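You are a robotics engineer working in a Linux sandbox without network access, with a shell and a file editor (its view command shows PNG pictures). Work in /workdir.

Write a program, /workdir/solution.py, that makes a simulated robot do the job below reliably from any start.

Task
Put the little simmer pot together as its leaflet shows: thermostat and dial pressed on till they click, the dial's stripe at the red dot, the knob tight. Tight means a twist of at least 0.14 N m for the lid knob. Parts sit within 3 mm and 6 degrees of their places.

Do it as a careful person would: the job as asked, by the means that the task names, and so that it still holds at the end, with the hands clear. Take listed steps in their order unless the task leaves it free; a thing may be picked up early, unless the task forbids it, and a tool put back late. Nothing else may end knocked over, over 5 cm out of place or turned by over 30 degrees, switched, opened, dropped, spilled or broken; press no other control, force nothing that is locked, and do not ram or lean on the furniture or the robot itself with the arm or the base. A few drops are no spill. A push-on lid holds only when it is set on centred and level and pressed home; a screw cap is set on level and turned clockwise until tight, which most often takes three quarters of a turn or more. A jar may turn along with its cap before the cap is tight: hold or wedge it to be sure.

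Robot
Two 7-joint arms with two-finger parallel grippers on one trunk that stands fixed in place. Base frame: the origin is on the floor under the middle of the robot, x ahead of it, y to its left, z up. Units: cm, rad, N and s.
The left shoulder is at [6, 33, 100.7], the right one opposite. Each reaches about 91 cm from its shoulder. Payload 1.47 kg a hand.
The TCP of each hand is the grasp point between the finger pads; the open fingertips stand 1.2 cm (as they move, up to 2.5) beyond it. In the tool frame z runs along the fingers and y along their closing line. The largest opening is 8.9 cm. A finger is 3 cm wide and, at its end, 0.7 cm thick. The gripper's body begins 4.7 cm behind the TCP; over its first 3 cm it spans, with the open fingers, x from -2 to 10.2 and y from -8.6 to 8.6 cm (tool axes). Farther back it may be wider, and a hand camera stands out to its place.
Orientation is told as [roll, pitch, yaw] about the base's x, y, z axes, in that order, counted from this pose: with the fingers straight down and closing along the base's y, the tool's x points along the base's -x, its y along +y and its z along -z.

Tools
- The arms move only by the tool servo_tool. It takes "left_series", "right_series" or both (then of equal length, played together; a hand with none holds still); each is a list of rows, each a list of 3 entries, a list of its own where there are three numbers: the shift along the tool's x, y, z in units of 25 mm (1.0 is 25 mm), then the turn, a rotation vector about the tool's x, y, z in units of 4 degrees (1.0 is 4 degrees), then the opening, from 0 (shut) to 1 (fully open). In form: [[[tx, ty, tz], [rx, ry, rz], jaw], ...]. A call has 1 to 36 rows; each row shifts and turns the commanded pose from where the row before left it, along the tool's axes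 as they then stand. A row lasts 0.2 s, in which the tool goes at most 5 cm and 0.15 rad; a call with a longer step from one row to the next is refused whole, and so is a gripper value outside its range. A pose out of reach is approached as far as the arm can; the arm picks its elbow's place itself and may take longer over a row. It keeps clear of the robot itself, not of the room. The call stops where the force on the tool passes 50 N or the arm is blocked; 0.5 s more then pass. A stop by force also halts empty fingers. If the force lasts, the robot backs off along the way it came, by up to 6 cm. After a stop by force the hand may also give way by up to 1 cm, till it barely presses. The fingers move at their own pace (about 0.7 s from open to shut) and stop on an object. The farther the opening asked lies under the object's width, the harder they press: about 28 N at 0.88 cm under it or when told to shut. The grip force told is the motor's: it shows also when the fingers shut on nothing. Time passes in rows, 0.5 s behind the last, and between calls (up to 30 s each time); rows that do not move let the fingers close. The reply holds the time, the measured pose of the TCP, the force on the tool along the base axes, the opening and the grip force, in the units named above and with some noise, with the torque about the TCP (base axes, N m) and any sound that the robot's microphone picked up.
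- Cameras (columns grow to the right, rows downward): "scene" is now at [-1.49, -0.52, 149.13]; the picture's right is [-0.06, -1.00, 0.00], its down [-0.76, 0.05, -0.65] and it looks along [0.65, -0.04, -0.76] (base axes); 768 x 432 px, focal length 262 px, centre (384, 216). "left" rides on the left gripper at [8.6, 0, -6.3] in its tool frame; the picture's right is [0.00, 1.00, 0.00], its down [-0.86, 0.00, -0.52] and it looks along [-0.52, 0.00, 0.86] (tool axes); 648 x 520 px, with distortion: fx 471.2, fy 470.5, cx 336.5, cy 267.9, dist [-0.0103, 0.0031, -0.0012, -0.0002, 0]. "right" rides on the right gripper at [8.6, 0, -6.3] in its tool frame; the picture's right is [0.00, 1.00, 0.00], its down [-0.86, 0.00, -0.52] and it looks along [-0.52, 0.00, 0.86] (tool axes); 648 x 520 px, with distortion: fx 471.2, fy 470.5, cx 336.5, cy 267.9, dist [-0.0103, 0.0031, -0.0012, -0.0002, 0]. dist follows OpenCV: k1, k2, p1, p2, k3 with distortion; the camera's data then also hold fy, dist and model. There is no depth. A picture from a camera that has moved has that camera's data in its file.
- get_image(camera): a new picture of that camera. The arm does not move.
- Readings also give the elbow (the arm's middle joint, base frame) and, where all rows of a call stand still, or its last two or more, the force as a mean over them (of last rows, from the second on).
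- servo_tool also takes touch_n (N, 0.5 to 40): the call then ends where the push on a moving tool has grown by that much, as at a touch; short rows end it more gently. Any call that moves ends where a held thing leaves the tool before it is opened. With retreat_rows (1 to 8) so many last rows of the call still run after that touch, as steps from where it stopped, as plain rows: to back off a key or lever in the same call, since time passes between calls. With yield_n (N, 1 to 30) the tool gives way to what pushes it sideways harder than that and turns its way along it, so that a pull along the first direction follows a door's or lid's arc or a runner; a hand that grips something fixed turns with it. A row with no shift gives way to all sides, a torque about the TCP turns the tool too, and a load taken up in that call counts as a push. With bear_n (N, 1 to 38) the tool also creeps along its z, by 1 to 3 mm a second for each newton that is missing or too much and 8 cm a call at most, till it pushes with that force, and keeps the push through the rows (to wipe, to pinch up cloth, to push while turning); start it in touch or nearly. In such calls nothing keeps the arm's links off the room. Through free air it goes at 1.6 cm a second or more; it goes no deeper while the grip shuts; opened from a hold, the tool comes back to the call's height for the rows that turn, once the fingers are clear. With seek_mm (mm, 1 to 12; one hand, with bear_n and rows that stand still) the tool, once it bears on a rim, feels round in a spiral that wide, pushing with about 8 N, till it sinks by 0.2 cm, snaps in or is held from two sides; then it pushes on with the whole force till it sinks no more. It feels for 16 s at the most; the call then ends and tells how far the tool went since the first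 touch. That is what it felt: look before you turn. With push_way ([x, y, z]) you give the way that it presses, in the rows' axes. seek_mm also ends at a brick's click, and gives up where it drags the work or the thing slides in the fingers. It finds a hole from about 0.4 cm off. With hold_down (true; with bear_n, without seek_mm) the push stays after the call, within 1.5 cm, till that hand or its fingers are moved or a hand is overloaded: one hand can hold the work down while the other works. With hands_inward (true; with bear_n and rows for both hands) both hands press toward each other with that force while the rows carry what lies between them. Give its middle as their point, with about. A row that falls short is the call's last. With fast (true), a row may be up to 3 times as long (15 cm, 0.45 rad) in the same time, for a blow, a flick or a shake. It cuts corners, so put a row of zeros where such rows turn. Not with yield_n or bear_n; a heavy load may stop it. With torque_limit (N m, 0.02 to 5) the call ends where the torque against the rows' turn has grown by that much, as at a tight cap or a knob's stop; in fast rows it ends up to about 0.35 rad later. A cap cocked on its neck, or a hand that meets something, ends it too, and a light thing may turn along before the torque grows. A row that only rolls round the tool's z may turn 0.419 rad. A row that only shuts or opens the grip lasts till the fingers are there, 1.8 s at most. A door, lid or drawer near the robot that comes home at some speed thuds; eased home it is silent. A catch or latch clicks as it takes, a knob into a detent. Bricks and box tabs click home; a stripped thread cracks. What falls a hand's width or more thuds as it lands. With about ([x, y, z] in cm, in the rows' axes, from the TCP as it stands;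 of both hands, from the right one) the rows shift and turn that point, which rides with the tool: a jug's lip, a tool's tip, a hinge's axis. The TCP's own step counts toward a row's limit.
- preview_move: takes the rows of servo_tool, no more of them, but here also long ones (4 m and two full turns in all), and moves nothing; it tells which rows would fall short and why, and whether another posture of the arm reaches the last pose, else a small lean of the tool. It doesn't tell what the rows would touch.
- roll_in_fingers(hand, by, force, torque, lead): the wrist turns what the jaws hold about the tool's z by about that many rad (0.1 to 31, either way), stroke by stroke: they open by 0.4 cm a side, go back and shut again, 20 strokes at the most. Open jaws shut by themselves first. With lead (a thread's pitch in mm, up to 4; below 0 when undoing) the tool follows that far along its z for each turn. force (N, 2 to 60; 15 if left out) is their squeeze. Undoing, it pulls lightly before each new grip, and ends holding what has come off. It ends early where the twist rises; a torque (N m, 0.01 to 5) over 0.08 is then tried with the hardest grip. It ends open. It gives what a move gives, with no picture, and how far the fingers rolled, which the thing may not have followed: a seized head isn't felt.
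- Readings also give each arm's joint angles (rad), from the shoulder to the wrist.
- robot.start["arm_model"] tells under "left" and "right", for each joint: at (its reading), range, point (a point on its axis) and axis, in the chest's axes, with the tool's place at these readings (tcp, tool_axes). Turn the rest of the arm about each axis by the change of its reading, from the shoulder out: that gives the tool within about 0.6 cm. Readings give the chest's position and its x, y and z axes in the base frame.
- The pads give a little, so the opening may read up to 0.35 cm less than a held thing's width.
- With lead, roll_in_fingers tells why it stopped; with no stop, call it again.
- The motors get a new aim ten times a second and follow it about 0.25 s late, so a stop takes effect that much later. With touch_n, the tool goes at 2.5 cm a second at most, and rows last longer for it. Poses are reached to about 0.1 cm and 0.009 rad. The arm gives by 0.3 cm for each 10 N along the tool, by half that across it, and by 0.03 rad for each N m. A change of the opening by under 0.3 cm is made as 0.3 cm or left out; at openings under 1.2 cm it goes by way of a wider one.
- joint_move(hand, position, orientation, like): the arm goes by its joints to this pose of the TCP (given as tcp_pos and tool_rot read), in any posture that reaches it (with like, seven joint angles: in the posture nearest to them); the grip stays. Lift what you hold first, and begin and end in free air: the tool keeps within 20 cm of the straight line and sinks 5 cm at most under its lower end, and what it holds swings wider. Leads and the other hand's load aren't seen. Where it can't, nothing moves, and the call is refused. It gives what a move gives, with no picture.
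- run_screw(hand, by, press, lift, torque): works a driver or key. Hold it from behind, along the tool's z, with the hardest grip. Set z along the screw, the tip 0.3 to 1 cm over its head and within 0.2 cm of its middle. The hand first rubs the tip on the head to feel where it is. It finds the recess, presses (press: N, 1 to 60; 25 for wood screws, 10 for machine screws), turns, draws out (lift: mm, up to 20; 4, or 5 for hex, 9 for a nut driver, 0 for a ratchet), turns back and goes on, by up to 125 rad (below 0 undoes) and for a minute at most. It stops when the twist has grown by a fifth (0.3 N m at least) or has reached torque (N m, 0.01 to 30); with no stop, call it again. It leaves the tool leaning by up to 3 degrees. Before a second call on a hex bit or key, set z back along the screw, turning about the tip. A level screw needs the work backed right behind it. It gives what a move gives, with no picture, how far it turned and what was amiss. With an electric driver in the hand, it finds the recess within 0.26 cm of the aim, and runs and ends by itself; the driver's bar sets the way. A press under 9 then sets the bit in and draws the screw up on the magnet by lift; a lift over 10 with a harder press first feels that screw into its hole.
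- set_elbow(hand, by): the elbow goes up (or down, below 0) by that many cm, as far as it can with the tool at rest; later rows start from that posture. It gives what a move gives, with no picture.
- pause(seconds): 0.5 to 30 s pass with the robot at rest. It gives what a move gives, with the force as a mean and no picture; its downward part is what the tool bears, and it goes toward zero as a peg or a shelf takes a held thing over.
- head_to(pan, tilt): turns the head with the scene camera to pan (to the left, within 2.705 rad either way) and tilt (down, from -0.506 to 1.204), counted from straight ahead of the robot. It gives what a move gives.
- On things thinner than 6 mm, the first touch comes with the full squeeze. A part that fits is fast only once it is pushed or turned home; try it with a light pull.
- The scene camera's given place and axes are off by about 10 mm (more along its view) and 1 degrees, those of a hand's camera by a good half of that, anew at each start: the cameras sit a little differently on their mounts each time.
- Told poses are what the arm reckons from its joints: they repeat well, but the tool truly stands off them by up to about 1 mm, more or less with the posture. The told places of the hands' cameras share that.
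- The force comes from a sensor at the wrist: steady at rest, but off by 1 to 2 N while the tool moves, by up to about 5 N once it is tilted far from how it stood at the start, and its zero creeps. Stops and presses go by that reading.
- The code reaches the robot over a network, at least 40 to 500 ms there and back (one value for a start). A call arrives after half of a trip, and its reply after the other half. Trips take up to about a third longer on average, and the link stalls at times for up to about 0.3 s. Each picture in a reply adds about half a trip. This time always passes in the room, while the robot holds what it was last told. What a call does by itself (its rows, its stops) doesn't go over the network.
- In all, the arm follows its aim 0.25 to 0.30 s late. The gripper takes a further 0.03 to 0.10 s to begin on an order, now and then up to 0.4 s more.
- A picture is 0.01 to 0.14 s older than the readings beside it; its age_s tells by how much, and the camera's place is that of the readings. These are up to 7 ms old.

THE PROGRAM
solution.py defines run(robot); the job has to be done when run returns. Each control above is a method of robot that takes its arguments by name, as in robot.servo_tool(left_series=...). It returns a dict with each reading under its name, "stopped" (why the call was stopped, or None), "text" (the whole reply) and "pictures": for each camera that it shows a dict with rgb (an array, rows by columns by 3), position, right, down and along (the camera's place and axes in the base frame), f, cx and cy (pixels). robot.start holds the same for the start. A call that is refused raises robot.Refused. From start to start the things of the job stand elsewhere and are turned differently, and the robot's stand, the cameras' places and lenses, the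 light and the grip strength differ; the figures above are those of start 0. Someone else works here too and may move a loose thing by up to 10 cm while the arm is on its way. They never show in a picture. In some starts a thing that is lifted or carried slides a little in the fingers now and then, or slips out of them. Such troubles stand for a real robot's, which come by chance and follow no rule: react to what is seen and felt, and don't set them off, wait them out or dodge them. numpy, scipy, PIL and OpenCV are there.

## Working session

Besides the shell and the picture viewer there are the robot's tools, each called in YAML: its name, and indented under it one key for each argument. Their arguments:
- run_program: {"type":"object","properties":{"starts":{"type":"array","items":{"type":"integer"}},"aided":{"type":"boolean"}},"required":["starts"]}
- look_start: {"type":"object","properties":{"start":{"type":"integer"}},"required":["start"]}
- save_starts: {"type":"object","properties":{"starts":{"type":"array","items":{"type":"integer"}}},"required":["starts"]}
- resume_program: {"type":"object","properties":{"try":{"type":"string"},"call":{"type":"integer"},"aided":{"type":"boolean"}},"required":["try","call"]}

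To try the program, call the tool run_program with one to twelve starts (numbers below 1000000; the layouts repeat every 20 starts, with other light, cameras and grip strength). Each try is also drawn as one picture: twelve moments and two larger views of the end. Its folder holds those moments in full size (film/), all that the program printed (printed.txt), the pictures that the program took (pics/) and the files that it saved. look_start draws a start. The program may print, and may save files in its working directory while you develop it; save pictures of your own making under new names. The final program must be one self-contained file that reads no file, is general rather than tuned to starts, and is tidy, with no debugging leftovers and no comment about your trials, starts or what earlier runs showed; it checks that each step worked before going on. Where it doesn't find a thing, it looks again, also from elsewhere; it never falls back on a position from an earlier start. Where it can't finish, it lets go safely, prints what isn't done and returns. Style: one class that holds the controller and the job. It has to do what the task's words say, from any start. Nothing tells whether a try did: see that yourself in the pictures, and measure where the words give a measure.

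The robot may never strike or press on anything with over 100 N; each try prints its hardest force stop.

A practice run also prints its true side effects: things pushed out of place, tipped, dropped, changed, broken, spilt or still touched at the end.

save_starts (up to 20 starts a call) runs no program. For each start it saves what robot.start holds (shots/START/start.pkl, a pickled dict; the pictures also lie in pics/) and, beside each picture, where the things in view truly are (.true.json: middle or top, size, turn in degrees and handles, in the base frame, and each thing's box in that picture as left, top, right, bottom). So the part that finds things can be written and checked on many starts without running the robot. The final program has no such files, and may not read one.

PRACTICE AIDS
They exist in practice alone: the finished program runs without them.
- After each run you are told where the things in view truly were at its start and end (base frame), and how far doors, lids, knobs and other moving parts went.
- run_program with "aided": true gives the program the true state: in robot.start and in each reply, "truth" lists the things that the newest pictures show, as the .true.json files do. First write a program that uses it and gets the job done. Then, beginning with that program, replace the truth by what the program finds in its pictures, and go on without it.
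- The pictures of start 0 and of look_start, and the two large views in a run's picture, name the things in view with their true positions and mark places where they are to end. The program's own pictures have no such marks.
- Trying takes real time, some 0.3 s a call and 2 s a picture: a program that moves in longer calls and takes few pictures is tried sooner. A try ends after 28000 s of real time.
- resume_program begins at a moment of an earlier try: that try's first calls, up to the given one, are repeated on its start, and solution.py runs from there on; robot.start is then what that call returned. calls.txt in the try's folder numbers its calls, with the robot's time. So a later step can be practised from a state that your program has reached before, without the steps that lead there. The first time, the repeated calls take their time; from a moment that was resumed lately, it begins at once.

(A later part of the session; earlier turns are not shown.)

```bash
cd /workdir && cat hook.py && cat build.py && cat show.sh && cat ed.py && cat src/b_parts.py
```

```text
# ---- development hooks
import pickle, time
np.set_printoptions(precision=2, suppress=True, linewidth=220)
def tpose(t):
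    n=t['name'].split()[-1]; c=t['centre']; a=np.radians(t['yaw']); z=t['foot_top_z'][0]
    if n=='base': return n,frame((c[0]-2.9*np.sin(a),c[1]+2.9*np.cos(a),z),a+pi/2)
    if t['tilt']>45: return n,frame((c[0],c[1],z),a)@frame((-1.3,0,1),pitch=pi/2)
    return n,frame((c[0],c[1],z),a+{'dial':-pi/2,'shield':pi/2,'plate':pi/2}.get(n,0))
def six(p): return np.r_[p[:3,3],np.degrees(turn_of(p))]
class Spy:
    def __init__(s,robot): s.r=robot; s.start=robot.start; s.Refused=robot.Refused; s.pic=None; s.n=0
    def __getattr__(s,k):
        f=getattr(s.r,k)
        def g(**a):
            s.n+=1; out=f(**a)
            if k=='get_image': s.pic=out
            return out
        return g
class Dev(PotBuilder):
    shots=0
    def log(s,*a): print('[%d t%.0f]'%(s.robot.n,s.now['t']),*a,flush=True)
    def call(s,control,**a):
        try: r=super().call(control,**a)
        except Setback as e: s.log('REFUSED',e,a.get('position'),a.get('like')); raise
        extra={k:v for k,v in s.now.items() if k not in s.robot.start and k not in('pictures','truth') and v}
        if (r and 'as much as was asked' not in r) or s.now.get('heard') or VERBOSE: s.log(control,'STOP '+r[:110] if r else '',six(s.pose()),'F',s.reading('force'),'w',s.reading('width'),'HEARD',s.now.get('heard'))
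        return r
    def look(s):
        v=super().look(); s.shots+=1; v.n=s.shots; v.truth=[(*tpose(t),t) for t in s.robot.pic.get('truth') or []]
        pickle.dump(dict(pictures=s.robot.pic['pictures'],truth=s.robot.pic.get('truth'),last={k:x for k,x in s.now.items() if k!='pictures'},camera=s.cameras[s.hand],
            things=[(t.kind,t.pose,t.score,t.fitted,t is s.held) for t in s.things],hold=getattr(s,'hold',None),area=s.area,leaflet=s.leaflet,table=s.table,cameras=s.cameras,call=s.robot.n),open('im%03d_%s.pkl'%(s.shots,s.hand),'wb'))
        s.view=v; return v
    def err(s,kind,pose):
        T=[p for k,p,t in s.view.truth if k==kind]
        if not T: return ''
        p=min(T,key=lambda p:apart(p,pose)); per=SHAPES[kind].period
        return 'err %s %.1f'%(pose[:3,3]-p[:3,3],np.degrees(wrap(heading(pose)-heading(p),per)) if per else 0)
    def survey(s):
        super().survey(); s.log('area',s.area,'leaflet',six(s.leaflet),'missing',s.missing(),[(h,six(c.mount),c.offset) for h,c in s.cameras.items()])
        s.log(' '.join('%s(%.0f,%.0f)%s%.2f'%(t.kind,*t.pose[:2,3],'L' if tilt(t.pose)>1 else '',t.score) for t in s.things))
    def plan(s,things,*a,**k):
        t0=time.time(); p=super().plan(things,*a,**k)
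        s.log('plan',things[0].kind,p and (p.hand,'cost %.1f'%p.cost,'at',p.thing.pose[:2,3],'s%.2f'%p.thing.score,'yaw %.2f>%.2f tilt %.2f>%.2f'%(heading(p.thing.pose@p.grip),heading(p.target@p.grip),tilt(p.thing.pose@p.grip),tilt(p.target@p.grip)),s.err(p.thing.kind,p.thing.pose)),'%.1fs'%(time.time()-t0)); return p
    def measure_hold(s,view,*a):
        h=s.hold; r=super().measure_hold(view,*a); s.log('im',view.n,'hold',s.held.kind,r,'w',s.reading('width'),six(frame((0,0,1.6))@s.hold@inv(h)@frame((0,0,-1.6))),s.err(s.held.kind,s.pose()@s.hold)); return r
    def measure_host(s,view,host,*a):
        h=host.pose; r=super().measure_host(view,host,*a); s.log('im',view.n,'host',host.kind,r,six(inv(h)@host.pose),s.err(host.kind,host.pose)); return r
    def lower(s,goal,slow,touch):
        r=super().lower(goal,slow,touch)
        if s.held: s.log('lowered',s.held.kind,'touch' if r else 'free','rel base',six(inv(s.base.pose)@s.pose()@s.hold),'F',s.reading('force'),'w',s.reading('width'))
        return r
    def inspect(s,step,thing):
        seat,ok=super().inspect(step,thing); o=inv(seat)@thing.pose; s.log('im',s.view.n,'inspect',thing.kind,'OK' if ok else 'BAD',thing.score,middle_of(thing.part,o)-(0,0,thing.part.height/2),six(o)[3:],s.err(thing.kind,thing.pose)); return seat,ok
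    turned=0
    def note(s,radius,top):
        s.log('rub',radius,'dz %.2f'%(s.pose()[2,3]-top),six(inv(s.base.pose)@s.pose()@s.hold)[:3],'F',s.reading('force'))
    def note2(s,stopped,slack):
        s.log('screw',str(stopped)[:60],'turned %.2f'%s.turned,six(s.pose())[:3],'F',s.reading('force'),'T %.2f'%(s.reading('ft_torque')[2]-slack),'w',s.reading('width'),[(t['centre'][:2] if 'rock' in t['name'] else t['foot_top_z'][0],t['yaw']) for t in (s.robot.get_image(camera='scene').get('truth') or []) if t['name'].split()[-1] in('knob','lid','crock')])
    def plan_screwing(s,*a):
        t0=time.time(); p=super().plan_screwing(*a); s.log('screwplan',p[0],'yaw %.2f tilt %.2f'%(heading(p[1]),tilt(p[1])),len(p[3]),'tilt %.2f'%tilt(p[3][0]),'%.1fs'%(time.time()-t0)); return p
VERBOSE=False
def run(robot):
    d=Dev(Spy(robot)); d.build(); T=robot.get_image(camera='scene').get('truth') or []
    print('\n'*3+'END',[(t['name'].split()[-1],t['tilt']) for t in T if t['tilt']>1]); print(' '*2500)
import sys,glob
s=''.join(open(f).read() for f in sorted(glob.glob('/workdir/src/*.py')))
for f in sys.argv[1:]: s+=open(f).read()
compile(s,'solution.py','exec'); open('/workdir/solution.py','w').write(s); print(len(s.splitlines()),'lines')
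sed -e "s/{\"\(left\|right\) joints allow.*//" -e 's/the force on the tool changed by as much as was asked; the commanded pose now lies on the row.s line, as far along as the tool got/touch/' -e 's/; the commanded pose is now the measured one//' -e "s/array(//g; s/[',()]//g" -e 's/\(0\.[0-9][0-9]\)[0-9]\{6,\}/\1/g' -e 's/\[ */[/g; s/  */ /g; s/\([ []-\?\)0\./\1./g; s/^\[\([0-9]*\) t[0-9]*\]/\1/' $1/printed.txt | grep -v "STOP stopped in row [0-9]* [a-z]* hand: touch" | cut -c1-${2:-170}
def sub(f,a,b,n=1):
    s=open(f).read(); assert s.count(a)>=1,(f,a); open(f,'w').write(s.replace(a,b,n))
def cut(f,a,b,new):
    s=open(f).read(); i=s.index(a); j=s.index(b,i); open(f,'w').write(s[:i]+new+s[j:])
J='src/e_job.py'; V='src/c_vision.py'; P='src/b_parts.py'; A='src/d_arm.py'; G='src/a_geom.py'
def shape(solids, rounds=(), marks=(), period=0.0, rims=(), rim_z=0.0, tint='grey', patch=(0, 0),
          play=(0.04, 0.03, 0.2, 0.005, 0.05, 0.02), **more):
    """A part: `rounds` are its edges that look alike at any turn, `marks` those that tell its turn, which
    repeats after `period`; `rims` are the radii of its circles at `rim_z`; `tint` is the colour of its
    body, seen around the circle `patch` (radius, z); `least` is the share of its edges that has to be found."""
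    solids = np.array(solids, float)
    rounds, marks = (np.vstack([np.zeros((0, 10)), *edges]) for edges in (rounds, marks))
    edges = np.vstack([rounds, marks])
    return Record(solids=solids, rounds=rounds, marks=marks, edges=edges, period=period, rims=rims, rim_z=rim_z,
                  tint=tint, patch=patch, play=play, height=solids[:, 6].max(), radius=norm(edges[:, :2], axis=1).max(), **more)


def all_round(width, z, aside=0.0):
    """The grasps of a round part: where the fingertips' middle goes, and how wide the part is there."""
    return [(frame(yaw=yaw) @ frame((0, y, z)), width) for yaw in TURNS for y in {-aside, aside}]


def middle_of(part, pose):
    return apply(pose, (0, 0, part.height / 2))


TURNS = np.arange(24) * pi / 12
POSTS = [polar(3.6, k * 2 * pi / 3) for k in range(3)]
DIAL_PIN = (-9.7, 0)
PINS = [(at, 3.0, 5.43) for at in POSTS] + [((0, 0), 3.0, 3.99), (DIAL_PIN, 2.1, 3.08)]
PANEL = box_edges(-13.37, -6, -3.96, 3.96, 0, 2.1, 0.47)
SHELL_FITTINGS = [(side * a, side * b, -half, half, foot, top) for side in (-1, 1) for a, b, half, foot, top in (
    (6.8, 8.54, 1.58, 7.5, 7.68), (7.69, 7.99, 1.18, 7.68, 9.45), (6.9, 8.15, 0.44, 0, 1.1))]

RIM_PLAY = (0.04, 0.04, 0.2, 0.02, 0.04, 0.015)

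SHAPES = {
    'base': shape(
        [tube(7.7, 0, 2.0), tube(6.63, 0, 2.73), tube(6.44, 0, 2.98), box(-13.37, -6, -3.96, 3.96, 0, 2.1)]
        + [tube(0.29, foot, top, at=at) for at, foot, top in PINS]
        + [box(i * 0.5, i * 1.25, j * 7.2, j * 8.35, 0, 3.4) for i in (-1, 1) for j in (-1, 1)],
        rounds=[ring(7.7, 2.0), ring(6.63, 2.73), ring(6.44, 2.98)],
        marks=[PANEL[PANEL[:, 8] >= 0], ring(0.25, 2.16, at=(-11.65, 0))]
        + [edge for at, foot, top in PINS for edge in (flanks(0.29, foot + 0.3, top, at), ring(0.29, top, at=at))],
        period=2 * pi, rims=(7.7,), rim_z=2.0, patch=(5, 3), least=0.45),
    'dial': shape(
        [tube(1.4, 0, 1.53), tube(1.27, 0, 1.8)],
        rounds=[ring(1.4, 1.53), ring(1.27, 1.8), ring(1.4, 0), flanks(1.4, 0.1, 1.53)],
        marks=[outline_at(0.1, 1.46, -0.19, 0.19, 1.81)]
        + [line((1.46, y, 0.4), (1.46, y, 1.7)) for y in (-0.19, 0.19)],
        period=2 * pi, rims=(1.36,), rim_z=1.6, tint='orange', patch=(1.2, 0.9), least=0.35,
        grasps=all_round(2.8, 0.45)),
    'shield': shape(
        [tube(6.11, 0, 1.42, 5.8), tube(6.11, 0, 0.13, 1.1)],
        rounds=[ring(6.11, 1.42), ring(5.8, 1.42), ring(6.11, 0), ring(5.8, 0.13), ring(1.1, 0.13)],
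        marks=[ring(0.38, 0.13, at=at) for at in POSTS],
        period=2 * pi / 3, rims=(6.11, 5.8), rim_z=1.42, tint='gold', patch=(2.4, 0.2), least=0.38,
        grasps=all_round(0.4, 0.42, 5.95), play=RIM_PLAY),
    'thermostat': shape(
        [tube(0.99, 0, 2.2), tube(0.89, 0, 2.59)],
        rounds=[ring(0.99, 0), ring(0.99, 2.2), ring(0.89, 2.59), flanks(0.99, 0, 2.2)],
        rims=(0.95,), rim_z=2.5, tint='blue', patch=(0.8, 0.3), least=0.5, grasps=all_round(2.0, 0.9)),
    'spacer': shape(
        [tube(0.8, 0, 1.8, 0.36)],
        rounds=[ring(0.8, 1.8), ring(0.36, 1.8), ring(0.8, 0), flanks(0.8, 0, 1.8)],
        rims=(0.8, 0.36), rim_z=1.8, patch=(0.58, 1.8), least=0.5, grasps=all_round(1.6, 0.5)),
    'plate': shape(
        [tube(5.6, 0, 2.1, 5.3), tube(5.6, 0, 0.69, 1.13)],
        rounds=[ring(5.6, 2.1), ring(5.3, 2.1), ring(5.6, 0), ring(5.3, 0.69), ring(1.13, 0.69)],
        marks=[ring(0.375, 0.69, at=at) for at in POSTS],
        period=2 * pi / 3, rims=(5.6, 5.3), rim_z=2.1, patch=(2.4, 0.7), least=0.38,
        grasps=all_round(0.4, 0.98, 5.45), play=RIM_PLAY),
    'shell': shape(
        [tube(7.0, 0.2, 10.28, 6.68)] + [box(*size) for size in SHELL_FITTINGS],
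        rounds=[ring(7.0, 10.28), ring(6.68, 10.28), ring(7.0, 0.2), ring(6.68, 0.2), flanks(7.0, 0.2, 10.28)],
        marks=[box_edges(*size) for size in SHELL_FITTINGS],
        period=pi, rims=(7.0, 6.68), rim_z=10.28, patch=(6.84, 10.28), least=0.33,
        grasps=all_round(0.4, 8.0, 6.84), play=RIM_PLAY),
    'handle': shape(
        [box(-1.83, -0.45, -1.67, 1.67, 0, 1.98), box(-0.52, 1.78, -2.07, 2.07, 0, 2.0)],
        marks=[box_edges(-1.83, -0.57, -1.67, 1.67, 0, 1.98), box_edges(-0.52, 1.78, -2.07, 2.07, 0, 2.0, 0.52),
               outline_at(-1.42, -0.98, -1.24, 1.24, 1.98)],
        period=2 * pi, rim_z=1.2, patch=(1.2, 1.5), least=0.55,
        grasps=[(frame((0.63, 0, 0.5), yaw), 4.1) for yaw in (0, pi)]
        + [(frame((0, 0, 0.5), yaw), 3.6) for yaw in (-pi / 2, pi / 2)]),
    'crock': shape(
        [tube(7.39, 7.3, 7.76, 5.8), tube(6.1, 4, 7.76, 5.5), tube(5.0, 0, 4)],
        rounds=[ring(7.39, 7.76), ring(5.63, 7.98), ring(5.89, 8.16)],
        rims=(7.39, 5.63), rim_z=7.85, tint='dark', patch=(5.0, 7.9), least=0.38,
        grasps=all_round(2.0, 6.5, 6.43), play=(0.04, 0.05, 0.2, 0.08, 0.04, 0.02)),
    'lid': shape(
        [tube(6.42, 0.6, 0.75, 5.2), tube(1.1, 2.4, 3.66), tube(0.3, 3.6, 4.8)],
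        rounds=[ring(6.42, 0.93), ring(5.2, 0.76), ring(1.1, 3.66)],
        rims=(6.42, 5.2), rim_z=0.85, patch=(5.8, 0.85), least=0.48, grasps=all_round(2.2, 2.55)),
    'knob': shape(
        [tube(1.6, 1.49, 2.47), tube(1.4, 1.49, 2.7), tube(1.05, 0, 1.49)],
        rounds=[ring(1.6, 2.47), ring(1.4, 2.7), ring(1.6, 1.49), ring(1.05, 0), flanks(1.6, 1.49, 2.47),
                flanks(1.05, 0, 1.49)],
        rims=(1.6,), rim_z=2.2, patch=(1.0, 2.6), least=0.5, grasps=all_round(3.2, 1.1)),
}
LEAFLET_WIDTH = 42.0
LEAFLET = np.array([box(z / 2 - 1.2, 19, -23.5, 23.5, 0, z + 2) for z in range(0, 25, 2)])


def step(kind, host, seat, depth, finish=None):
    """A step of the leaflet: a part goes to a seat on its host, the last `depth` cm straight down."""
    return Record(kind=kind, host=host, seat=seat, depth=depth, finish=finish)


STEPS = [step('dial', 'base', frame((*DIAL_PIN, 2.3), pi), 1.0, 'click'),
         step('shield', 'base', frame((0, 0, 3.0)), 2.7),
         step('thermostat', 'base', frame((0, 0, 3.1)), 1.2, 'click'),
         *[step('spacer', 'base', frame((*at, 3.17)), 2.5) for at in POSTS],
         step('plate', 'base', frame((0, 0, 4.97)), 0.8),
         step('shell', 'base', frame((0, 0, 2.17), pi / 2), 5.0),
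         *[step('handle', 'shell', frame(yaw=yaw) @ frame((9.02, 0, 7.7)), 2.7) for yaw in (0, pi)],
         step('crock', 'shell', frame((0, 0, 3.5)), 7.2),
         step('lid', 'crock', frame((0, 0, 7.3)), 1.0),
         step('knob', 'lid', frame((0, 0, 4.1)), 0.8, 'screw')]
COUNTS = {kind: sum(each.kind == kind for each in STEPS) for kind in SHAPES}
PADS = (0, 0, -1.6)
SPARE_OPENING = 1.3


def fingertip(width):
    """How far the fingertips stand beyond the TCP at an opening."""
    return np.sqrt(5.5 ** 2 - (width / 2 - 0.9035) ** 2) - 3.004


def hand_solids(width):
    """Finger plates, their backs and links, then body, the box on its back and camera."""
    tip, half = fingertip(width), width / 2
    fingers = [box(-x, x, side * half, side * (half + thick), foot, top) for side in (-1, 1)
               for x, thick, foot, top in ((1.5, 0.7, -tip, 4 - tip), (0.8, 1.3, 0.75 - tip, 3), (1, 2.8, 2.4, 4),
                                           (1, 4.3, 3.7, 7))]
    return np.array(fingers + [box(-3, 3, -4.7, 4.7, 4.6, 14), box(3, 5.3, -2, 2, 7.5, 12),
                               box(-10.2, -6.5, -1.8, 1.8, 4.7, 9)])


@cache
def hand_points(width):
    """Points all over a hand, closer together on its fingers."""
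    points = []
    for _, x, y, a, b, foot, top in hand_solids(width):
        ends = ((x - a, x + a), (y - b, y + b), (foot, top))
        spacing = 0.55 if foot < 2 else 1.6
        points += product(*(np.linspace(low, high, int((high - low) / spacing) + 2) for low, high in ends))
    return np.array(points)


def overlap(a, b):
    """Whether two things claim the same place on the table."""
    span = norm(middle_of(a.part, a.pose)[:2] - middle_of(b.part, b.pose)[:2])
    return span < 0.85 * sum(max(thing.part.rims, default=1.7) for thing in (a, b))


def rests_of(kind):
    """The ways in which a part may lie on the table."""
    part = SHAPES[kind]
    rests = [np.eye(4)]
    if kind in ('thermostat', 'spacer'):
        rests.append(frame((-part.height / 2, 0, part.radius), pitch=pi / 2))
    return rests


@cache
def grips_of(kind, lying):
    """The poses, in a part's own frame, in which a hand can take it, each with the part's width there."""
    part, pitches = SHAPES[kind], (0, 0.15, 0.3, 0.45, 0.6, 0.75, -0.15, -0.3)
    grasps, rest = part.grasps, rests_of(kind)[lying]
    if lying:
        grasps = [(frame((x, 0, 0.35), yaw), 2 * part.radius) for x in (0.3, 0.7) for yaw in (0, pi)]
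        grasps += [(frame((0, 0, 0.35), yaw), part.height) for yaw in (-pi / 2, pi / 2)]
        pitches = (-0.6, -0.45, -0.3, -0.15, 0, 0.2, 0.7, 0.85, 1)
    grips = []
    for (place, width), pitch in product(grasps, pitches):
        rise = fingertip(width) * np.cos(pitch) + 1.5 * abs(np.sin(pitch))
        grip = inv(rest) @ place @ frame((1.4 * np.sin(pitch), 0, rise), pitch=pitch)
        if distance(part.solids, apply(grip, hand_points(round(width + SPARE_OPENING, 1)))).min() > 0.15:
            grips.append((grip, width))
    return grips
```

```bash
cd /workdir && python3 build.py hook.py
```

```text
1622 lines
```

run_program:
  starts: [13,17,8,3]
  aided: true

```text
start 13: the program ran to its end; ended at 2857 s after 1781 calls; force stops 0; side effects: none; picture: runs/016_start13/film.png
truly, at the start (base frame, cm): simmer pot base middle [66.6, 1.0, 76.8], turned -85.0 degrees; gold heat shield middle [74.9, 39.9, 74.7], turned -155.0 degrees; ceramic spacer middle [51.1, 2.5, 74.9], turned -54.0 degrees; ceramic spacer middle [44.7, -9.3, 74.9], turned -174.0 degrees; ceramic spacer middle [49.2, -2.7, 74.9], turned -69.0 degrees; grey heating plate middle [52.2, 39.9, 75.0], turned 69.0 degrees; white pot shell middle [69.0, 21.2, 79.1], turned -2.0 degrees; black side handle middle [49.3, -19.9, 75.0], turned 73.0 degrees; black side handle middle [48.2, -34.7, 75.0], turned 102.0 degrees; little crock middle [65.1, -20.0, 78.0], turned -111.0 degrees; little glass lid middle [71.0, -39.6, 76.4], turned 112.0 degrees; blue thermostat middle [49.2, 18.5, 75.3], turned -71.0 degrees; lid knob middle [49.0, -25.5, 75.3], turned -85.0 degrees; orange dial middle [54.2, -40.9, 74.9], turned 122.0 degrees
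truly, at the end (base frame, cm): simmer pot base middle [66.6, 1.0, 76.8], turned -85.0 degrees; white pot shell middle [69.5, 1.1, 81.3], turned -86.0 degrees; black side handle middle [68.8, 10.1, 84.9], turned 94.0 degrees; black side handle middle [70.1, -7.9, 84.9], turned -86.0 degrees; little crock middle [69.7, 0.9, 83.7], turned 164.0 degrees; little glass lid middle [69.8, 0.8, 89.4], turned -170.0 degrees; lid knob middle [69.8, 0.8, 92.1], turned -89.0 degrees; orange dial middle [59.8, 0.4, 77.1], turned -86.0 degrees

start 17: the program ran to its end; ended at 2800 s after 1668 calls; force stops 0; side effects: none; picture: runs/016_start17/film.png
truly, at the start (base frame, cm): simmer pot base middle [46.9, 0.9, 76.8], turned -85.0 degrees; gold heat shield middle [60.2, 37.7, 74.7], turned 93.0 degrees; ceramic spacer middle [28.3, 15.3, 74.9], turned -26.0 degrees; ceramic spacer middle [31.1, 21.4, 74.9], turned 132.0 degrees; ceramic spacer middle [36.5, 23.5, 74.9], turned 54.0 degrees; grey heating plate middle [33.2, 36.6, 75.0], turned 4.0 degrees; white pot shell middle [50.7, 19.9, 79.1], turned -1.0 degrees; black side handle middle [30.4, -12.0, 75.0], turned -106.0 degrees; black side handle middle [27.7, -30.7, 75.0], turned -33.0 degrees; little crock middle [49.4, -18.0, 78.0], turned -88.0 degrees; little glass lid middle [53.7, -37.5, 76.4], turned 151.0 degrees; blue thermostat middle [37.2, 15.4, 75.0], turned 139.0 degrees; lid knob middle [34.6, -28.8, 75.3], turned -117.0 degrees; orange dial middle [34.5, -36.4, 74.9], turned -58.0 degrees
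truly, at the end (base frame, cm): simmer pot base middle [47.1, 0.9, 76.8], turned -87.0 degrees; white pot shell middle [50.0, 1.0, 81.3], turned -87.0 degrees; black side handle middle [49.5, 10.0, 84.9], turned 93.0 degrees; black side handle middle [50.5, -8.0, 84.9], turned -87.0 degrees; little crock middle [50.2, 0.8, 83.7], turned 52.0 degrees; little glass lid middle [50.3, 0.8, 89.4], turned 168.0 degrees; lid knob middle [50.3, 0.8, 92.1], turned -89.0 degrees; orange dial middle [40.2, 0.5, 77.1], turned -87.0 degrees

start 8: the program ran to its end; ended at 783 s after 473 calls; force stops 0; side effects: none; picture: runs/016_start8/film.png
truly, at the start (base frame, cm): simmer pot base middle [55.2, -3.4, 76.8], turned -87.0 degrees; gold heat shield middle [69.4, 35.7, 74.7], turned -100.0 degrees; ceramic spacer middle [52.0, 40.4, 74.9], turned -41.0 degrees; ceramic spacer middle [55.0, 28.2, 74.9], turned -126.0 degrees; ceramic spacer middle [45.3, 11.3, 74.9], turned 179.0 degrees; grey heating plate middle [41.1, 29.8, 75.0], turned -1.0 degrees; white pot shell middle [59.7, 15.0, 79.1], turned -3.0 degrees; black side handle middle [35.2, 5.0, 75.0], turned -85.0 degrees; black side handle middle [42.9, -47.6, 75.0], turned -134.0 degrees; little crock middle [52.9, -24.5, 78.0], turned -121.0 degrees; little glass lid middle [62.2, -47.4, 76.4], turned -146.0 degrees; blue thermostat middle [39.2, 9.9, 75.3], turned -71.0 degrees; lid knob middle [38.3, -33.7, 75.3], turned 101.0 degrees; orange dial middle [49.3, -37.8, 74.9], turned -94.0 degrees
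truly, at the end (base frame, cm): simmer pot base middle [55.2, -3.4, 76.8], turned -86.0 degrees; white pot shell middle [58.1, -3.2, 81.3], turned -87.0 degrees; black side handle middle [57.6, 5.8, 84.9], turned 93.0 degrees; black side handle middle [58.6, -12.2, 84.9], turned -87.0 degrees; little crock middle [58.2, -3.2, 83.7], turned -126.0 degrees; little glass lid middle [58.2, -3.2, 89.4], turned -111.0 degrees; lid knob middle [58.2, -3.2, 92.1], turned 103.0 degrees; orange dial middle [48.4, -3.8, 77.1], turned -87.0 degrees

start 3: the program ran to its end; ended at 3581 s after 1836 calls; force stops 0; side effects: none; picture: runs/016_start3/film.png
truly, at the start (base frame, cm): simmer pot base middle [43.5, -6.1, 76.8], turned -88.0 degrees; gold heat shield middle [57.5, 32.9, 74.7], turned -58.0 degrees; ceramic spacer middle [32.6, 12.5, 74.9], turned -39.0 degrees; ceramic spacer middle [41.9, 33.5, 74.9], turned -34.0 degrees; ceramic spacer middle [28.0, -6.4, 74.9], turned -34.0 degrees; grey heating plate middle [30.9, 33.5, 75.0], turned 25.0 degrees; white pot shell middle [48.6, 11.5, 79.1], turned 0.0 degrees; black side handle middle [27.3, -35.7, 75.0], turned 78.0 degrees; black side handle middle [38.4, -20.3, 75.0], turned -14.0 degrees; little crock middle [49.9, -24.3, 78.0], turned -91.0 degrees; little glass lid middle [42.5, -43.4, 76.4], turned -113.0 degrees; blue thermostat middle [36.9, 7.4, 75.0], turned 90.0 degrees; lid knob middle [30.6, -22.8, 75.3], turned 143.0 degrees; orange dial middle [30.8, -46.6, 74.9], turned -89.0 degrees; simmer pot leaflet middle [69.9, -0.3, 87.3], turned -88.0 degrees
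truly, at the end (base frame, cm): simmer pot base middle [43.6, -6.1, 76.8], turned -89.0 degrees; white pot shell middle [46.5, -6.0, 81.3], turned -89.0 degrees; black side handle middle [46.4, 3.0, 84.9], turned 91.0 degrees; black side handle middle [46.5, -15.0, 84.9], turned -89.0 degrees; little crock middle [46.8, -5.7, 83.7], turned 165.0 degrees; little glass lid middle [46.8, -5.7, 89.4], turned 94.0 degrees; lid knob middle [46.8, -5.7, 92.1], turned -24.0 degrees; orange dial middle [36.7, -6.2, 77.1], turned -91.0 degrees
```

```bash
cd /workdir; sh show.sh runs/016_start13 150 | grep -n "screw\|knob\|refus\|REFUS" | cut -c1-200 | head -70
```

```text
2:28 base6910.71 spacer5120.91 lid71-400.87 spacer45-90.85 spacer49-30.85 handle49-200.85 handle48-340.76 shell69210.75 knob49-250.73 shield75400.72 the
112:370 plan knob right cost 4.1 at [49.1 -25.56] s0.69 yaw -2.07>-2.51 tilt .30>0.30 err [.1 -.06 .06] .0 .6s
113:372 plan knob right cost 4.0 at [49.05 -25.5 ] s0.66 yaw -2.25>-2.51 tilt .45>0.45 err [.05 -. .06] .0 .6s
114:380 im 65 hold knob .62 w 3.08 [. .01 -.05 2.04 1.23 -1.06] err [.15 .01 .01] .0
115:385 im 66 hold knob .76 w 3.08 [.17 .04 -.15 -.23 -1.88 -.63] err [-.05 -.08 -.04] .0
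117:389 lowered knob touch rel base [.17 -.21 16.88 -.53 -.08 -14.99] F [.1 -1.2 -.2] w 3.08
119:394 im 67 inspect knob OK .81 [.03 .02 -.03] [1.26 -1.43 -.7 ] err [.15 -.01 -.1 ] .0
120:394 screwplan left yaw -1.05 tilt 1.10 9 tilt .45 2.7s
121:405 screw braced turned .00 [67.63 4.54 90.06] F [-1.1 1.4 11. ] T -.14 w 8.92 [[69.5 1.2] -99.0 87.0 -179.0 91.1 -98.0]
123:415 screw None turned 1.83 [69.16 1.29 95.02] F [-.3 .6 .9] T .03 w 3.16 [[69.6 1.1] -99.0 87.0 -179.0 91.1 156.0]
124:423 screw None turned 3.67 [69.16 1.23 95.03] F [1.3 .4 2. ] T .02 w 3.16 [[69.6 1.1] -99.0 87.0 -179.0 91.1 51.0]
125:431 screw None turned 5.50 [69.13 1.23 94.99] F [3.5 -1.6 -.2] T .03 w 3.16 [[69.6 1.1] -99.0 87.0 -179.0 91.0 -54.0]
126:439 screw None turned 7.33 [69.13 1.24 95.07] F [-.2 -.9 3. ] T .05 w 3.16 [[69.6 1.1] -99.0 87.0 -179.0 91.0 -159.0]
127:447 screw None turned 9.17 [69.12 1.3 95. ] F [.8 -2.9 -.4] T .02 w 3.16 [[69.6 1.1] -99.0 87.0 -179.0 91.0 95.0]
128:455 screw None turned 10.99 [69.12 1.26 94.88] F [.1 -2. -.2] T .03 w 3.16 [[69.6 1.1] -99.0 87.0 -179.0 90.9 -9.0]
129:463 screw None turned 12.82 [69.14 1.19 95.04] F [1. -.8 2.3] T .07 w 3.16 [[69.6 1.1] -99.0 87.0 -179.0 90.9 -114.0]
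130:471 screw None turned 14.66 [69.15 1.23 95.03] F [.6 -2.2 2.5] T .06 w 3.16 [[69.6 1.1] -99.0 87.0 -179.0 90.9 141.0]
131:479 screw None turned 16.49 [69.15 1.21 94.88] F [-.4 -.7 -3.7] T .05 w 3.16 [[69.6 1.1] -99.0 87.0 -179.0 90.9 36.0]
132:487 screw None turned 18.32 [69.13 1.15 95. ] F [2.6 -1.3 2. ] T .04 w 3.16 [[69.6 1.1] -99.0 87.0 -180.0 90.8 -69.0]
133:495 screw None turned 20.16 [69.18 1.2 95.05] F [1.2 -2.4 1.9] T .05 w 3.16 [[69.6 1.1] -99.0 87.0 -180.0 90.8 -174.0]
134:503 screw None turned 22.00 [69.2 1.2 95. ] F [.6 -1.6 2.5] T .08 w 3.16 [[69.6 1.1] -99.0 87.0 -180.0 90.8 81.0]
135:511 screw None turned 23.82 [69.23 1.17 95.01] F [.4 -1.7 2.2] T .06 w 3.16 [[69.6 1.1] -99.0 87.0 -180.0 90.7 -24.0]
137:519 screw stopped in row 15 right hand: the torque grew by the amoun turned 25.03 [69.24 .79 94.93] F [1. -.9 -.1] T -.01 w 3.16 [[69.6 1.0] -99.0 87.
138:521 screw step turned 25.03 [69.19 .84 94.95] F [.3 -2.3 -.1] T .10 w 3.16 [[69.6 1.0] -99.0 87.0 180.0 90.7 -95.0]
139:523 screw step turned 25.03 [69.17 .8 94.95] F [-.1 -2. -.2] T .15 w 3.16 [[69.7 1.0] -99.0 87.0 178.0 90.7 -97.0]
140:525 screw step turned 25.03 [69.18 .87 94.95] F [.4 -3.1 -.3] T .15 w 3.16 [[69.6 1.0] -99.0 87.0 176.0 90.7 -99.0]
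141:527 screw step turned 25.03 [69.18 .82 94.95] F [.1 -2.6 -.4] T .18 w 3.16 [[69.7 1.0] -99.0 87.0 174.0 90.7 -101.0]
142:529 screw step turned 25.03 [69.19 .86 94.96] F [.5 -3.4 -.3] T .17 w 3.16 [[69.6 1.0] -99.0 87.0 172.0 90.7 -102.0]
143:531 screw step turned 25.03 [69.19 .87 94.96] F [.2 -3.4 -.1] T .21 w 3.16 [[69.7 1.0] -99.0 87.0 170.0 90.7 -105.0]
144:533 screw step turned 25.03 [69.24 .96 94.99] F [.8 -3.8 -.2] T .20 w 3.16 [[69.6 1.0] -99.0 87.0 168.0 90.8 -106.0]
146:541 screw stopped in row 21 right hand: the torque grew by the amoun turned 26.83 [69.19 1.18 94.99] F [.6 -1.2 -.4] T .01 w 3.12 [[69.7 1.0] -102.0 8
147:543 screw step turned 26.83 [69.16 1.14 94.97] F [.1 -1.2 -.1] T .04 w 3.12 [[69.7 1.0] -102.0 87.0 68.0 90.8 149.0]
148:545 screw step turned 26.83 [69.15 1.18 94.95] F [-.3 -.6 . ] T .04 w 3.12 [[69.7 1.0] -102.0 87.0 66.0 90.7 147.0]
149:547 screw step turned 26.83 [69.15 1.21 94.98] F [-.1 -1.4 -.1] T .07 w 3.12 [[69.7 1.0] -102.0 87.0 64.0 90.8 145.0]
150:549 screw step turned 26.83 [69.2 1.22 94.95] F [.2 -.8 . ] T .01 w 3.12 [[69.7 1.0] -102.0 87.0 62.0 90.7 143.0]
151:551 screw step turned 26.83 [69.2 1.23 94.97] F [.2 -.9 -.2] T .03 w 3.12 [[69.7 1.0] -102.0 87.0 60.0 90.8 141.0]
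152:553 screw step turned 26.83 [69.21 1.22 94.95] F [.1 -.7 . ] T .04 w 3.12 [[69.7 1.0] -102.0 87.0 58.0 90.7 139.0]
153:555 screw step turned 26.83 [69.21 1.22 94.95] F [-.1 -1.2 -.4] T .06 w 3.12 [[69.7 1.0] -102.0 87.0 56.0 90.8 137.0]
154:563 screw None turned 28.67 [69.2 1.2 94.97] F [-.1 -1.9 .1] T .07 w 3.12 [[69.6 1.0] -106.0 87.0 -49.0 90.7 32.0]
155:571 screw None turned 30.50 [69.23 1.19 95.03] F [.5 -1.6 -1.4] T .03 w 3.2 [[69.7 1.0] -109.0 87.1 -153.0 90.9 -72.0]
156:579 screw None turned 32.33 [69.11 1.27 95.08] F [-.3 -1.4 5.3] T .14 w 3.12 [[69.7 1.1] -135.0 87.0 102.0 90.7 -177.0]
157:581 screw step turned 32.33 [69.1 1.28 95.07] F [.3 -1.2 4.5] T .15 w 3.12 [[69.7 1.1] -136.0 87.0 100.0 90.7 -179.0]
158:583 screw step turned 32.33 [69.08 1.28 95.07] F [. -.8 4.7] T .16 w 3.12 [[69.7 1.1] -137.0 87.0 98.0 90.7 179.0]
159:585 screw step turned 32.33 [69.07 1.29 95.07] F [.2 -1. 4.8] T .14 w 3.12 [[69.7 1.1] -138.0 87.0 96.0 90.7 177.0]
160:587 screw step turned 32.33 [69.12 1.4 95.08] F [-1. -.9 5. ] T .11 w 3.12 [[69.7 1.2] -140.0 87.0 94.0 90.7 175.0]
161:589 screw step turned 32.33 [69.11 1.4 95.08] F [-1.5 -1.7 5.1] T .09 w 3.12 [[69.7 1.2] -141.0 87.0 92.0 90.7 173.0]
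162:591 screw step turned 32.33 [69.12 1.49 95.07] F [1.3 .3 4.4] T .11 w 3.12 [[69.7 1.2] -142.0 87.0 90.0 90.7 171.0]
163:593 screw step turned 32.33 [69.09 1.42 95.07] F [. -.4 5.3] T .16 w 3.12 [[69.7 1.2] -143.0 87.0 88.0 90.7 169.0]
164:601 screw None turned 34.16 [69.14 1.3 94.99] F [.3 -.7 .4] T .02 w 3.16 [[69.8 1.1] -144.0 87.0 -18.0 90.7 63.0]
165:609 screw None turned 36.00 [69.12 1.17 94.95] F [-.2 -.7 .5] T .05 w 3.16 [[69.8 1.1] -145.0 87.0 -123.0 90.7 -42.0]
166:617 screw None turned 37.82 [69.09 1.24 95.05] F [.1 -1. 3.1] T .15 w 3.16 [[69.7 1.0] -160.0 87.0 133.0 90.7 -147.0]
167:619 screw step turned 37.82 [69.12 1.28 95.05] F [.5 -.5 3.1] T .09 w 3.16 [[69.7 1.0] -160.0 87.0 130.0 90.7 -149.0]
168:621 screw step turned 37.82 [69.14 1.28 95.05] F [-1.1 -1.4 2.8] T .08 w 3.16 [[69.7 1.0] -161.0 87.0 128.0 90.7 -151.0]
169:623 screw step turned 37.82 [69.13 1.27 95.05] F [-.2 -.9 2.8] T .12 w 3.16 [[69.7 1.0] -161.0 87.0 127.0 90.7 -152.0]
170:625 screw step turned 37.82 [69.12 1.27 95.05] F [.1 -1.3 3.1] T .15 w 3.16 [[69.7 1.0] -162.0 87.0 124.0 90.7 -155.0]
171:627 screw step turned 37.82 [69.19 1.3 95.05] F [-.3 -1.1 2.9] T .10 w 3.16 [[69.7 1.0] -162.0 87.0 122.0 90.7 -157.0]
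172:629 screw step turned 37.82 [69.17 1.33 95.05] F [-.2 -.9 3.1] T .12 w 3.16 [[69.7 1.0] -163.0 87.0 120.0 90.7 -159.0]
173:631 screw step turned 37.82 [69.15 1.37 95.04] F [.6 -.8 2.3] T .11 w 3.16 [[69.7 1.1] -164.0 87.0 118.0 90.7 -161.0]
174:639 screw None turned 39.66 [69.21 1.21 94.97] F [-.1 -.7 -.3] T .02 w 3.16 [[69.8 1.1] -166.0 87.0 13.0 90.7 94.0]
175:647 screw None turned 41.49 [69.06 1.19 95.03] F [-.5 -1.1 3. ] T .14 w 3.16 [[69.6 1.0] 176.0 87.0 -91.0 90.7 -10.0]
176:649 screw step turned 41.49 [69.15 1.24 95.01] F [-.5 -.9 2.8] T .14 w 3.16 [[69.6 1.0] 176.0 87.0 -93.0 90.7 -12.0]
177:651 screw step turned 41.49 [69.12 1.22 95.01] F [-.1 -1.7 2.8] T .13 w 3.16 [[69.6 1.0] 175.0 87.0 -95.0 90.7 -14.0]
178:653 screw step turned 41.49 [69.11 1.22 95.01] F [-.3 -2. 2.7] T .19 w 3.16 [[69.6 1.0] 175.0 87.0 -97.0 90.7 -16.0]
179:655 screw step turned 41.49 [69.18 1.24 95.01] F [.4 -1.3 2.7] T .16 w 3.16 [[69.6 1.0] 175.0 87.0 -99.0 90.7 -18.0]
180:657 screw step turned 41.49 [69.18 1.21 95.01] F [-.3 -2.5 2.9] T .14 w 3.16 [[69.6 1.0] 175.0 87.0 -101.0 90.7 -20.0]
181:659 screw step turned 41.49 [69.13 1.3 95.04] F [-.4 -2.3 3.1] T .18 w 3.16 [[69.5 1.0] 174.0 87.0 -103.0 90.7 -22.0]
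182:661 screw step turned 41.49 [69.1 1.3 95.05] F [-.1 -1.7 2.6] T .16 w 3.16 [[69.5 1.0] 173.0 87.0 -105.0 90.7 -24.0]
183:669 screw None turned 43.32 [69.19 1.25 94.98] F [.3 -1.4 2.5] T .16 w 3.16 [[69.7 1.0] 149.0 87.0 152.0 90.7 -127.0]
184:671 screw step turned 43.32 [69.24 1.3 94.98] F [.2 . 2.6] T .10 w 3.16 [[69.7 1.0] 149.0 87.0 150.0 90.7 -129.0]
185:673 screw step turned 43.32 [69.23 1.21 94.98] F [-.1 -1.3 3.1] T .13 w 3.16 [[69.7 1.0] 149.0 87.0 148.0 90.7 -131.0]
```

```bash
cd /workdir && for d in runs/016_* runs/015_* runs/014_*; do echo $d $(stat -c %y $d/printed.txt | cut -c12-19) $(ls -tr $d/im*.pkl | head -1 | xargs stat -c %y | cut -c12-19) $(ls -t $d/im*.pkl | head -1 | xargs stat -c %y| cut -c12-19) $(ls $d/pics | wc -l) $(wc -l < $d/calls.txt); done; ls runs/016_start8 | grep -v pkl; head -5 runs/016_start8/calls.txt; df -h /workdir | tail -1
```

```text
runs/016_start13 08:07:32 05:22:34 08:02:01 700 1781
runs/016_start17 07:59:33 05:22:27 07:57:23 772 1667
runs/016_start3 08:35:52 05:22:35 08:35:42 872 1836
runs/016_start8 05:54:58 05:22:34 05:38:12 174 473
runs/015_start13 05:03:54 03:25:39 05:03:54 452 1632
runs/015_start8 03:56:58 03:25:42 03:56:58 198 632
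runs/014_start14 02:57:08 02:34:24 02:57:08 194 510
runs/014_start2 03:08:50 02:34:19 03:08:50 236 677
runs/014_start8 02:45:50 02:34:18 02:45:21 96 297
calls.txt
film
film.png
pics
printed.txt
solution.py
1 3.9 s joint_move
2 6.2 s joint_move
3 6.2 s get_image
4 13.6 s joint_move
5 13.7 s get_image
/dev/vda        252G  3.5G   78G   5% /
```

```bash
cd /workdir && for s in 17 3 8; do echo == $s; sh show.sh runs/016_start$s 150 | grep  "screw" | sed 's/stopped in row [0-9]* [a-z]* hand: the torque grew by the amoun/STOP/' | awk '{n++; if (n<=3 || (n>=14 && n<=36)) print}' | cut -c1-150 ; done
```

```text
== 17
427 screwplan left yaw -.00 tilt 1.10 12 tilt .00 8.0s
440 screw braced turned .00 [46.14 1.15 90.06] F [-1. 1.3 11.2] T .08 w 8.93 [[50.0 1.0] -79.0 87.0 147.0 91.1 -111.0]
452 screw None turned 2.62 [50.09 1.08 94.59] F [.3 -.2 -.1] T .01 w 3.1 [[50.0 1.0] -79.0 87.0 147.0 91.1 99.0]
528 screw step turned 24.93 [50.23 1.05 94.69] F [1.2 -.9 -.1] T .12 w 3.1 [[50.0 1.0] -79.0 87.0 144.0 90.7 -104.0]
530 screw step turned 24.93 [50.24 1.07 94.69] F [.7 -2.2 .5] T .14 w 3.1 [[50.0 1.0] -80.0 87.0 142.0 90.7 -106.0]
532 screw step turned 24.93 [50.24 1.12 94.71] F [.6 -.6 . ] T .11 w 3.1 [[50.1 1.0] -80.0 87.0 140.0 90.7 -108.0]
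534 screw step turned 24.93 [50.25 1.1 94.71] F [.4 -.7 . ] T .07 w 3.1 [[50.1 1.0] -81.0 87.0 138.0 90.7 -111.0]
536 screw step turned 24.93 [50.26 1.08 94.71] F [.6 -.8 . ] T .10 w 3.1 [[50.1 1.0] -81.0 87.0 136.0 90.7 -113.0]
538 screw step turned 24.93 [50.25 1.08 94.71] F [.2 -.7 .1] T .09 w 3.1 [[50.1 1.0] -81.0 87.0 135.0 90.7 -114.0]
546 screw STOP turned 26.73 [50.24 1.03 94.68] F [1.1 -.4 -.1] T .03 w 3.1 [[50.1 .9] -88.0 87.0
548 screw step turned 26.73 [50.26 .99 94.68] F [.1 -.4 .3] T .02 w 3.1 [[50.1 .9] -88.0 87.0 42.0 90.7 144.0]
550 screw step turned 26.73 [50.26 .99 94.68] F [.2 -.1 . ] T .02 w 3.1 [[50.1 .9] -88.0 87.0 39.0 90.7 141.0]
552 screw step turned 26.73 [50.26 .99 94.68] F [.3 -.1 . ] T .02 w 3.1 [[50.1 .9] -88.0 87.0 37.0 90.7 139.0]
554 screw step turned 26.73 [50.26 .99 94.69] F [.3 . .1] T .03 w 3.1 [[50.1 .9] -88.0 87.0 35.0 90.7 137.0]
556 screw step turned 26.73 [50.26 1. 94.69] F [.2 -.1 . ] T .04 w 3.1 [[50.1 .9] -88.0 87.0 33.0 90.7 135.0]
558 screw step turned 26.73 [50.26 1. 94.69] F [.2 -.2 . ] T .02 w 3.1 [[50.1 .9] -88.0 87.0 31.0 90.7 134.0]
560 screw step turned 26.73 [50.26 1. 94.69] F [.2 -.2 .1] T .03 w 3.1 [[50.1 .9] -88.0 87.0 29.0 90.7 131.0]
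568 screw STOPt turned 27.09 [50.21 1.15 94.68] F [.3 . -.1] T -.04 w 3.13 [[50.1 1.1] -93.0 87.0
570 screw step turned 27.09 [50.2 1.17 94.67] F [.1 .3 . ] T .03 w 3.13 [[50.1 1.1] -93.0 87.0 6.0 90.7 108.0]
572 screw step turned 27.09 [50.23 1.17 94.66] F [.3 .3 . ] T .03 w 3.13 [[50.1 1.1] -93.0 87.0 4.0 90.7 106.0]
574 screw step turned 27.09 [50.17 1.18 94.68] F [.3 .1 . ] T .04 w 3.13 [[50.1 1.1] -93.0 87.0 2.0 90.7 104.0]
576 screw step turned 27.09 [50.18 1.18 94.67] F [.5 .1 .1] T .02 w 3.13 [[50.1 1.1] -93.0 87.0 .0 90.7 102.0]
578 screw step turned 27.09 [50.17 1.21 94.68] F [.3 .2 . ] T .03 w 3.13 [[50.1 1.1] -93.0 87.0 -2.0 90.7 100.0]
580 screw step turned 27.09 [50.18 1.2 94.67] F [.5 .1 .1] T .02 w 3.13 [[50.1 1.1] -93.0 87.0 -4.0 90.7 98.0]
582 screw step turned 27.09 [50.19 1.12 94.68] F [. -.2 -.1] T .00 w 3.13 [[50.1 1.1] -93.0 87.0 -6.0 90.7 96.0]
590 screw None turned 29.71 [50.21 1.03 94.72] F [.2 -.2 -.5] T -.01 w 3.13 [[50.1 1.1] -93.0 87.1 -156.0 90.8 -54.0]
== 3
420 screwplan right yaw -.26 tilt 1.10 12 tilt .00 8.9s
430 screw braced turned .00 [42.62 -4.93 90.01] F [-1.6 -2.5 13.1] T .15 w 8.92 [[46.4 -5.9] -77.0 87.0 -107.0 91.1 136.0]
440 screw None turned 2.61 [46.47 -5.83 94.55] F [. 2.8 .4] T .01 w 3.08 [[46.5 -5.9] -77.0 87.0 -107.0 91.1 -13.0]
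516 screw step turned 24.95 [46.54 -5.82 94.63] F [1.1 -1.1 .1] T .15 w 3.08 [[46.5 -5.8] -77.0 87.0 -109.0 90.7 143.0]
518 screw step turned 24.95 [46.51 -5.78 94.62] F [2.1 -1.6 .2] T .17 w 3.08 [[46.5 -5.8] -77.0 87.0 -111.0 90.7 140.0]
520 screw step turned 24.95 [46.56 -5.82 94.62] F [1.6 -1.4 .3] T .14 w 3.08 [[46.5 -5.8] -77.0 87.0 -113.0 90.7 139.0]
522 screw step turned 24.95 [46.52 -5.82 94.63] F [2.3 -1.2 .4] T .19 w 3.08 [[46.5 -5.8] -78.0 87.0 -115.0 90.7 137.0]
524 screw step turned 24.95 [46.58 -5.84 94.66] F [1.9 -1.4 .3] T .18 w 3.08 [[46.5 -5.8] -78.0 87.0 -117.0 90.8 135.0]
526 screw step turned 24.95 [46.56 -5.85 94.67] F [2.4 -1.4 .4] T .18 w 3.08 [[46.5 -5.8] -78.0 87.0 -119.0 90.7 132.0]
534 screw STOPt turned 26.16 [46.55 -5.81 94.64] F [.7 .5 .4] T -.01 w 3.08 [[46.5 -5.9] -80.0 87
536 screw step turned 26.16 [46.55 -5.87 94.64] F [-.1 . .2] T .02 w 3.08 [[46.5 -5.9] -80.0 87.0 -179.0 90.7 64.0]
538 screw step turned 26.16 [46.54 -5.87 94.65] F [-.1 .3 .3] T .02 w 3.08 [[46.5 -5.9] -80.0 87.0 179.0 90.7 62.0]
540 screw step turned 26.16 [46.51 -5.9 94.64] F [-.2 -.3 .3] T .03 w 3.08 [[46.5 -5.9] -80.0 87.0 177.0 90.7 60.0]
542 screw step turned 26.16 [46.52 -5.92 94.67] F [-.1 -.5 .6] T .04 w 3.08 [[46.5 -5.9] -80.0 87.0 175.0 90.7 58.0]
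544 screw step turned 26.16 [46.6 -5.84 94.64] F [-.4 .4 .5] T .01 w 3.08 [[46.5 -5.9] -80.0 87.0 173.0 90.7 56.0]
546 screw step turned 26.16 [46.58 -5.86 94.62] F [-.2 .2 .4] T .03 w 3.08 [[46.5 -5.9] -80.0 87.0 171.0 90.7 54.0]
548 screw step turned 26.16 [46.6 -5.84 94.62] F [-.1 .3 .8] T .01 w 3.08 [[46.5 -5.9] -80.0 87.0 169.0 90.7 52.0]
556 screw None turned 28.78 [46.52 -5.8 94.63] F [.7 .1 .3] T .00 w 3.16 [[46.5 -5.8] -86.0 87.0 19.0 90.7 -98.0]
564 screw None turned 31.39 [46.43 -5.79 94.6 ] F [-.3 -.7 .2] T .02 w 3.16 [[46.5 -5.8] -87.0 87.0 -131.0 90.7 111.0]
572 screw None turned 34.01 [46.49 -5.87 94.67] F [.5 .1 .4] T .00 w 3.16 [[46.5 -5.8] -89.0 87.0 79.0 90.7 -39.0]
580 screw None turned 36.63 [46.45 -5.8 94.61] F [-.1 -.6 .2] T .03 w 3.16 [[46.5 -5.8] -90.0 87.0 -71.0 90.7 171.0]
586 screw None turned 39.24 [46.49 -5.8 94.64] F [. .4 .6] T .00 w 3.16 [[46.5 -5.8] -91.0 87.0 139.0 90.7 21.0]
594 screw None turned 41.85 [46.55 -5.84 94.61] F [-.2 .4 .6] T .00 w 3.16 [[46.5 -5.8] -92.0 87.0 -11.0 90.8 -129.0]
603 screwplan left yaw -1.57 tilt 1.10 12 tilt .00 9.4s
614 screw braced turned 41.85 [46.54 -1.95 90.1 ] F [-1.6 1.8 11.4] T .03 w 8.92 [[46.5 -5.8] -92.0 87.0 -12.0 90.7 -129.0]
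624 screw STOPt turned 41.86 [46.51 -5.86 94.71] F [-.1 -1.2 1.9] T -.02 w 3.12 [[46.5 -5.9] -93.
== 8
367 screwplan right yaw 1.05 tilt 1.10 12 tilt .00 7.2s
377 screw braced turned .00 [56.12 -6.59 90.1 ] F [-2.3 -.1 11.3] T -.11 w 8.93 [[58.1 -3.2] -123.0 87.0 -105.0 91.1 104.0]
387 screw None turned 2.62 [58.11 -3.16 94.77] F [. -.7 2.1] T .03 w 3.17 [[58.1 -3.2] -123.0 87.0 -105.0 91.1 -46.0]
457 screw step turned 24.98 [58.14 -3.27 94.71] F [1. .5 1.7] T .10 w 3.17 [[58.2 -3.1] -124.0 87.0 -107.0 90.7 111.0]
459 screw step turned 24.98 [58.14 -3.27 94.71] F [.6 .5 2. ] T .16 w 3.17 [[58.2 -3.2] -124.0 87.0 -109.0 90.7 109.0]
461 screw step turned 24.98 [58.14 -3.28 94.71] F [.5 .4 2. ] T .15 w 3.17 [[58.2 -3.2] -125.0 87.0 -109.0 90.7 107.0]
463 screw step turned 24.98 [58.14 -3.29 94.71] F [1. -.1 1.7] T .22 w 3.17 [[58.2 -3.2] -125.0 87.0 -110.0 90.7 105.0]
465 screw step turned 24.98 [58.13 -3.27 94.71] F [.4 -1. 1.7] T .21 w 3.17 [[58.2 -3.2] -126.0 87.0 -111.0 90.7 103.0]
```

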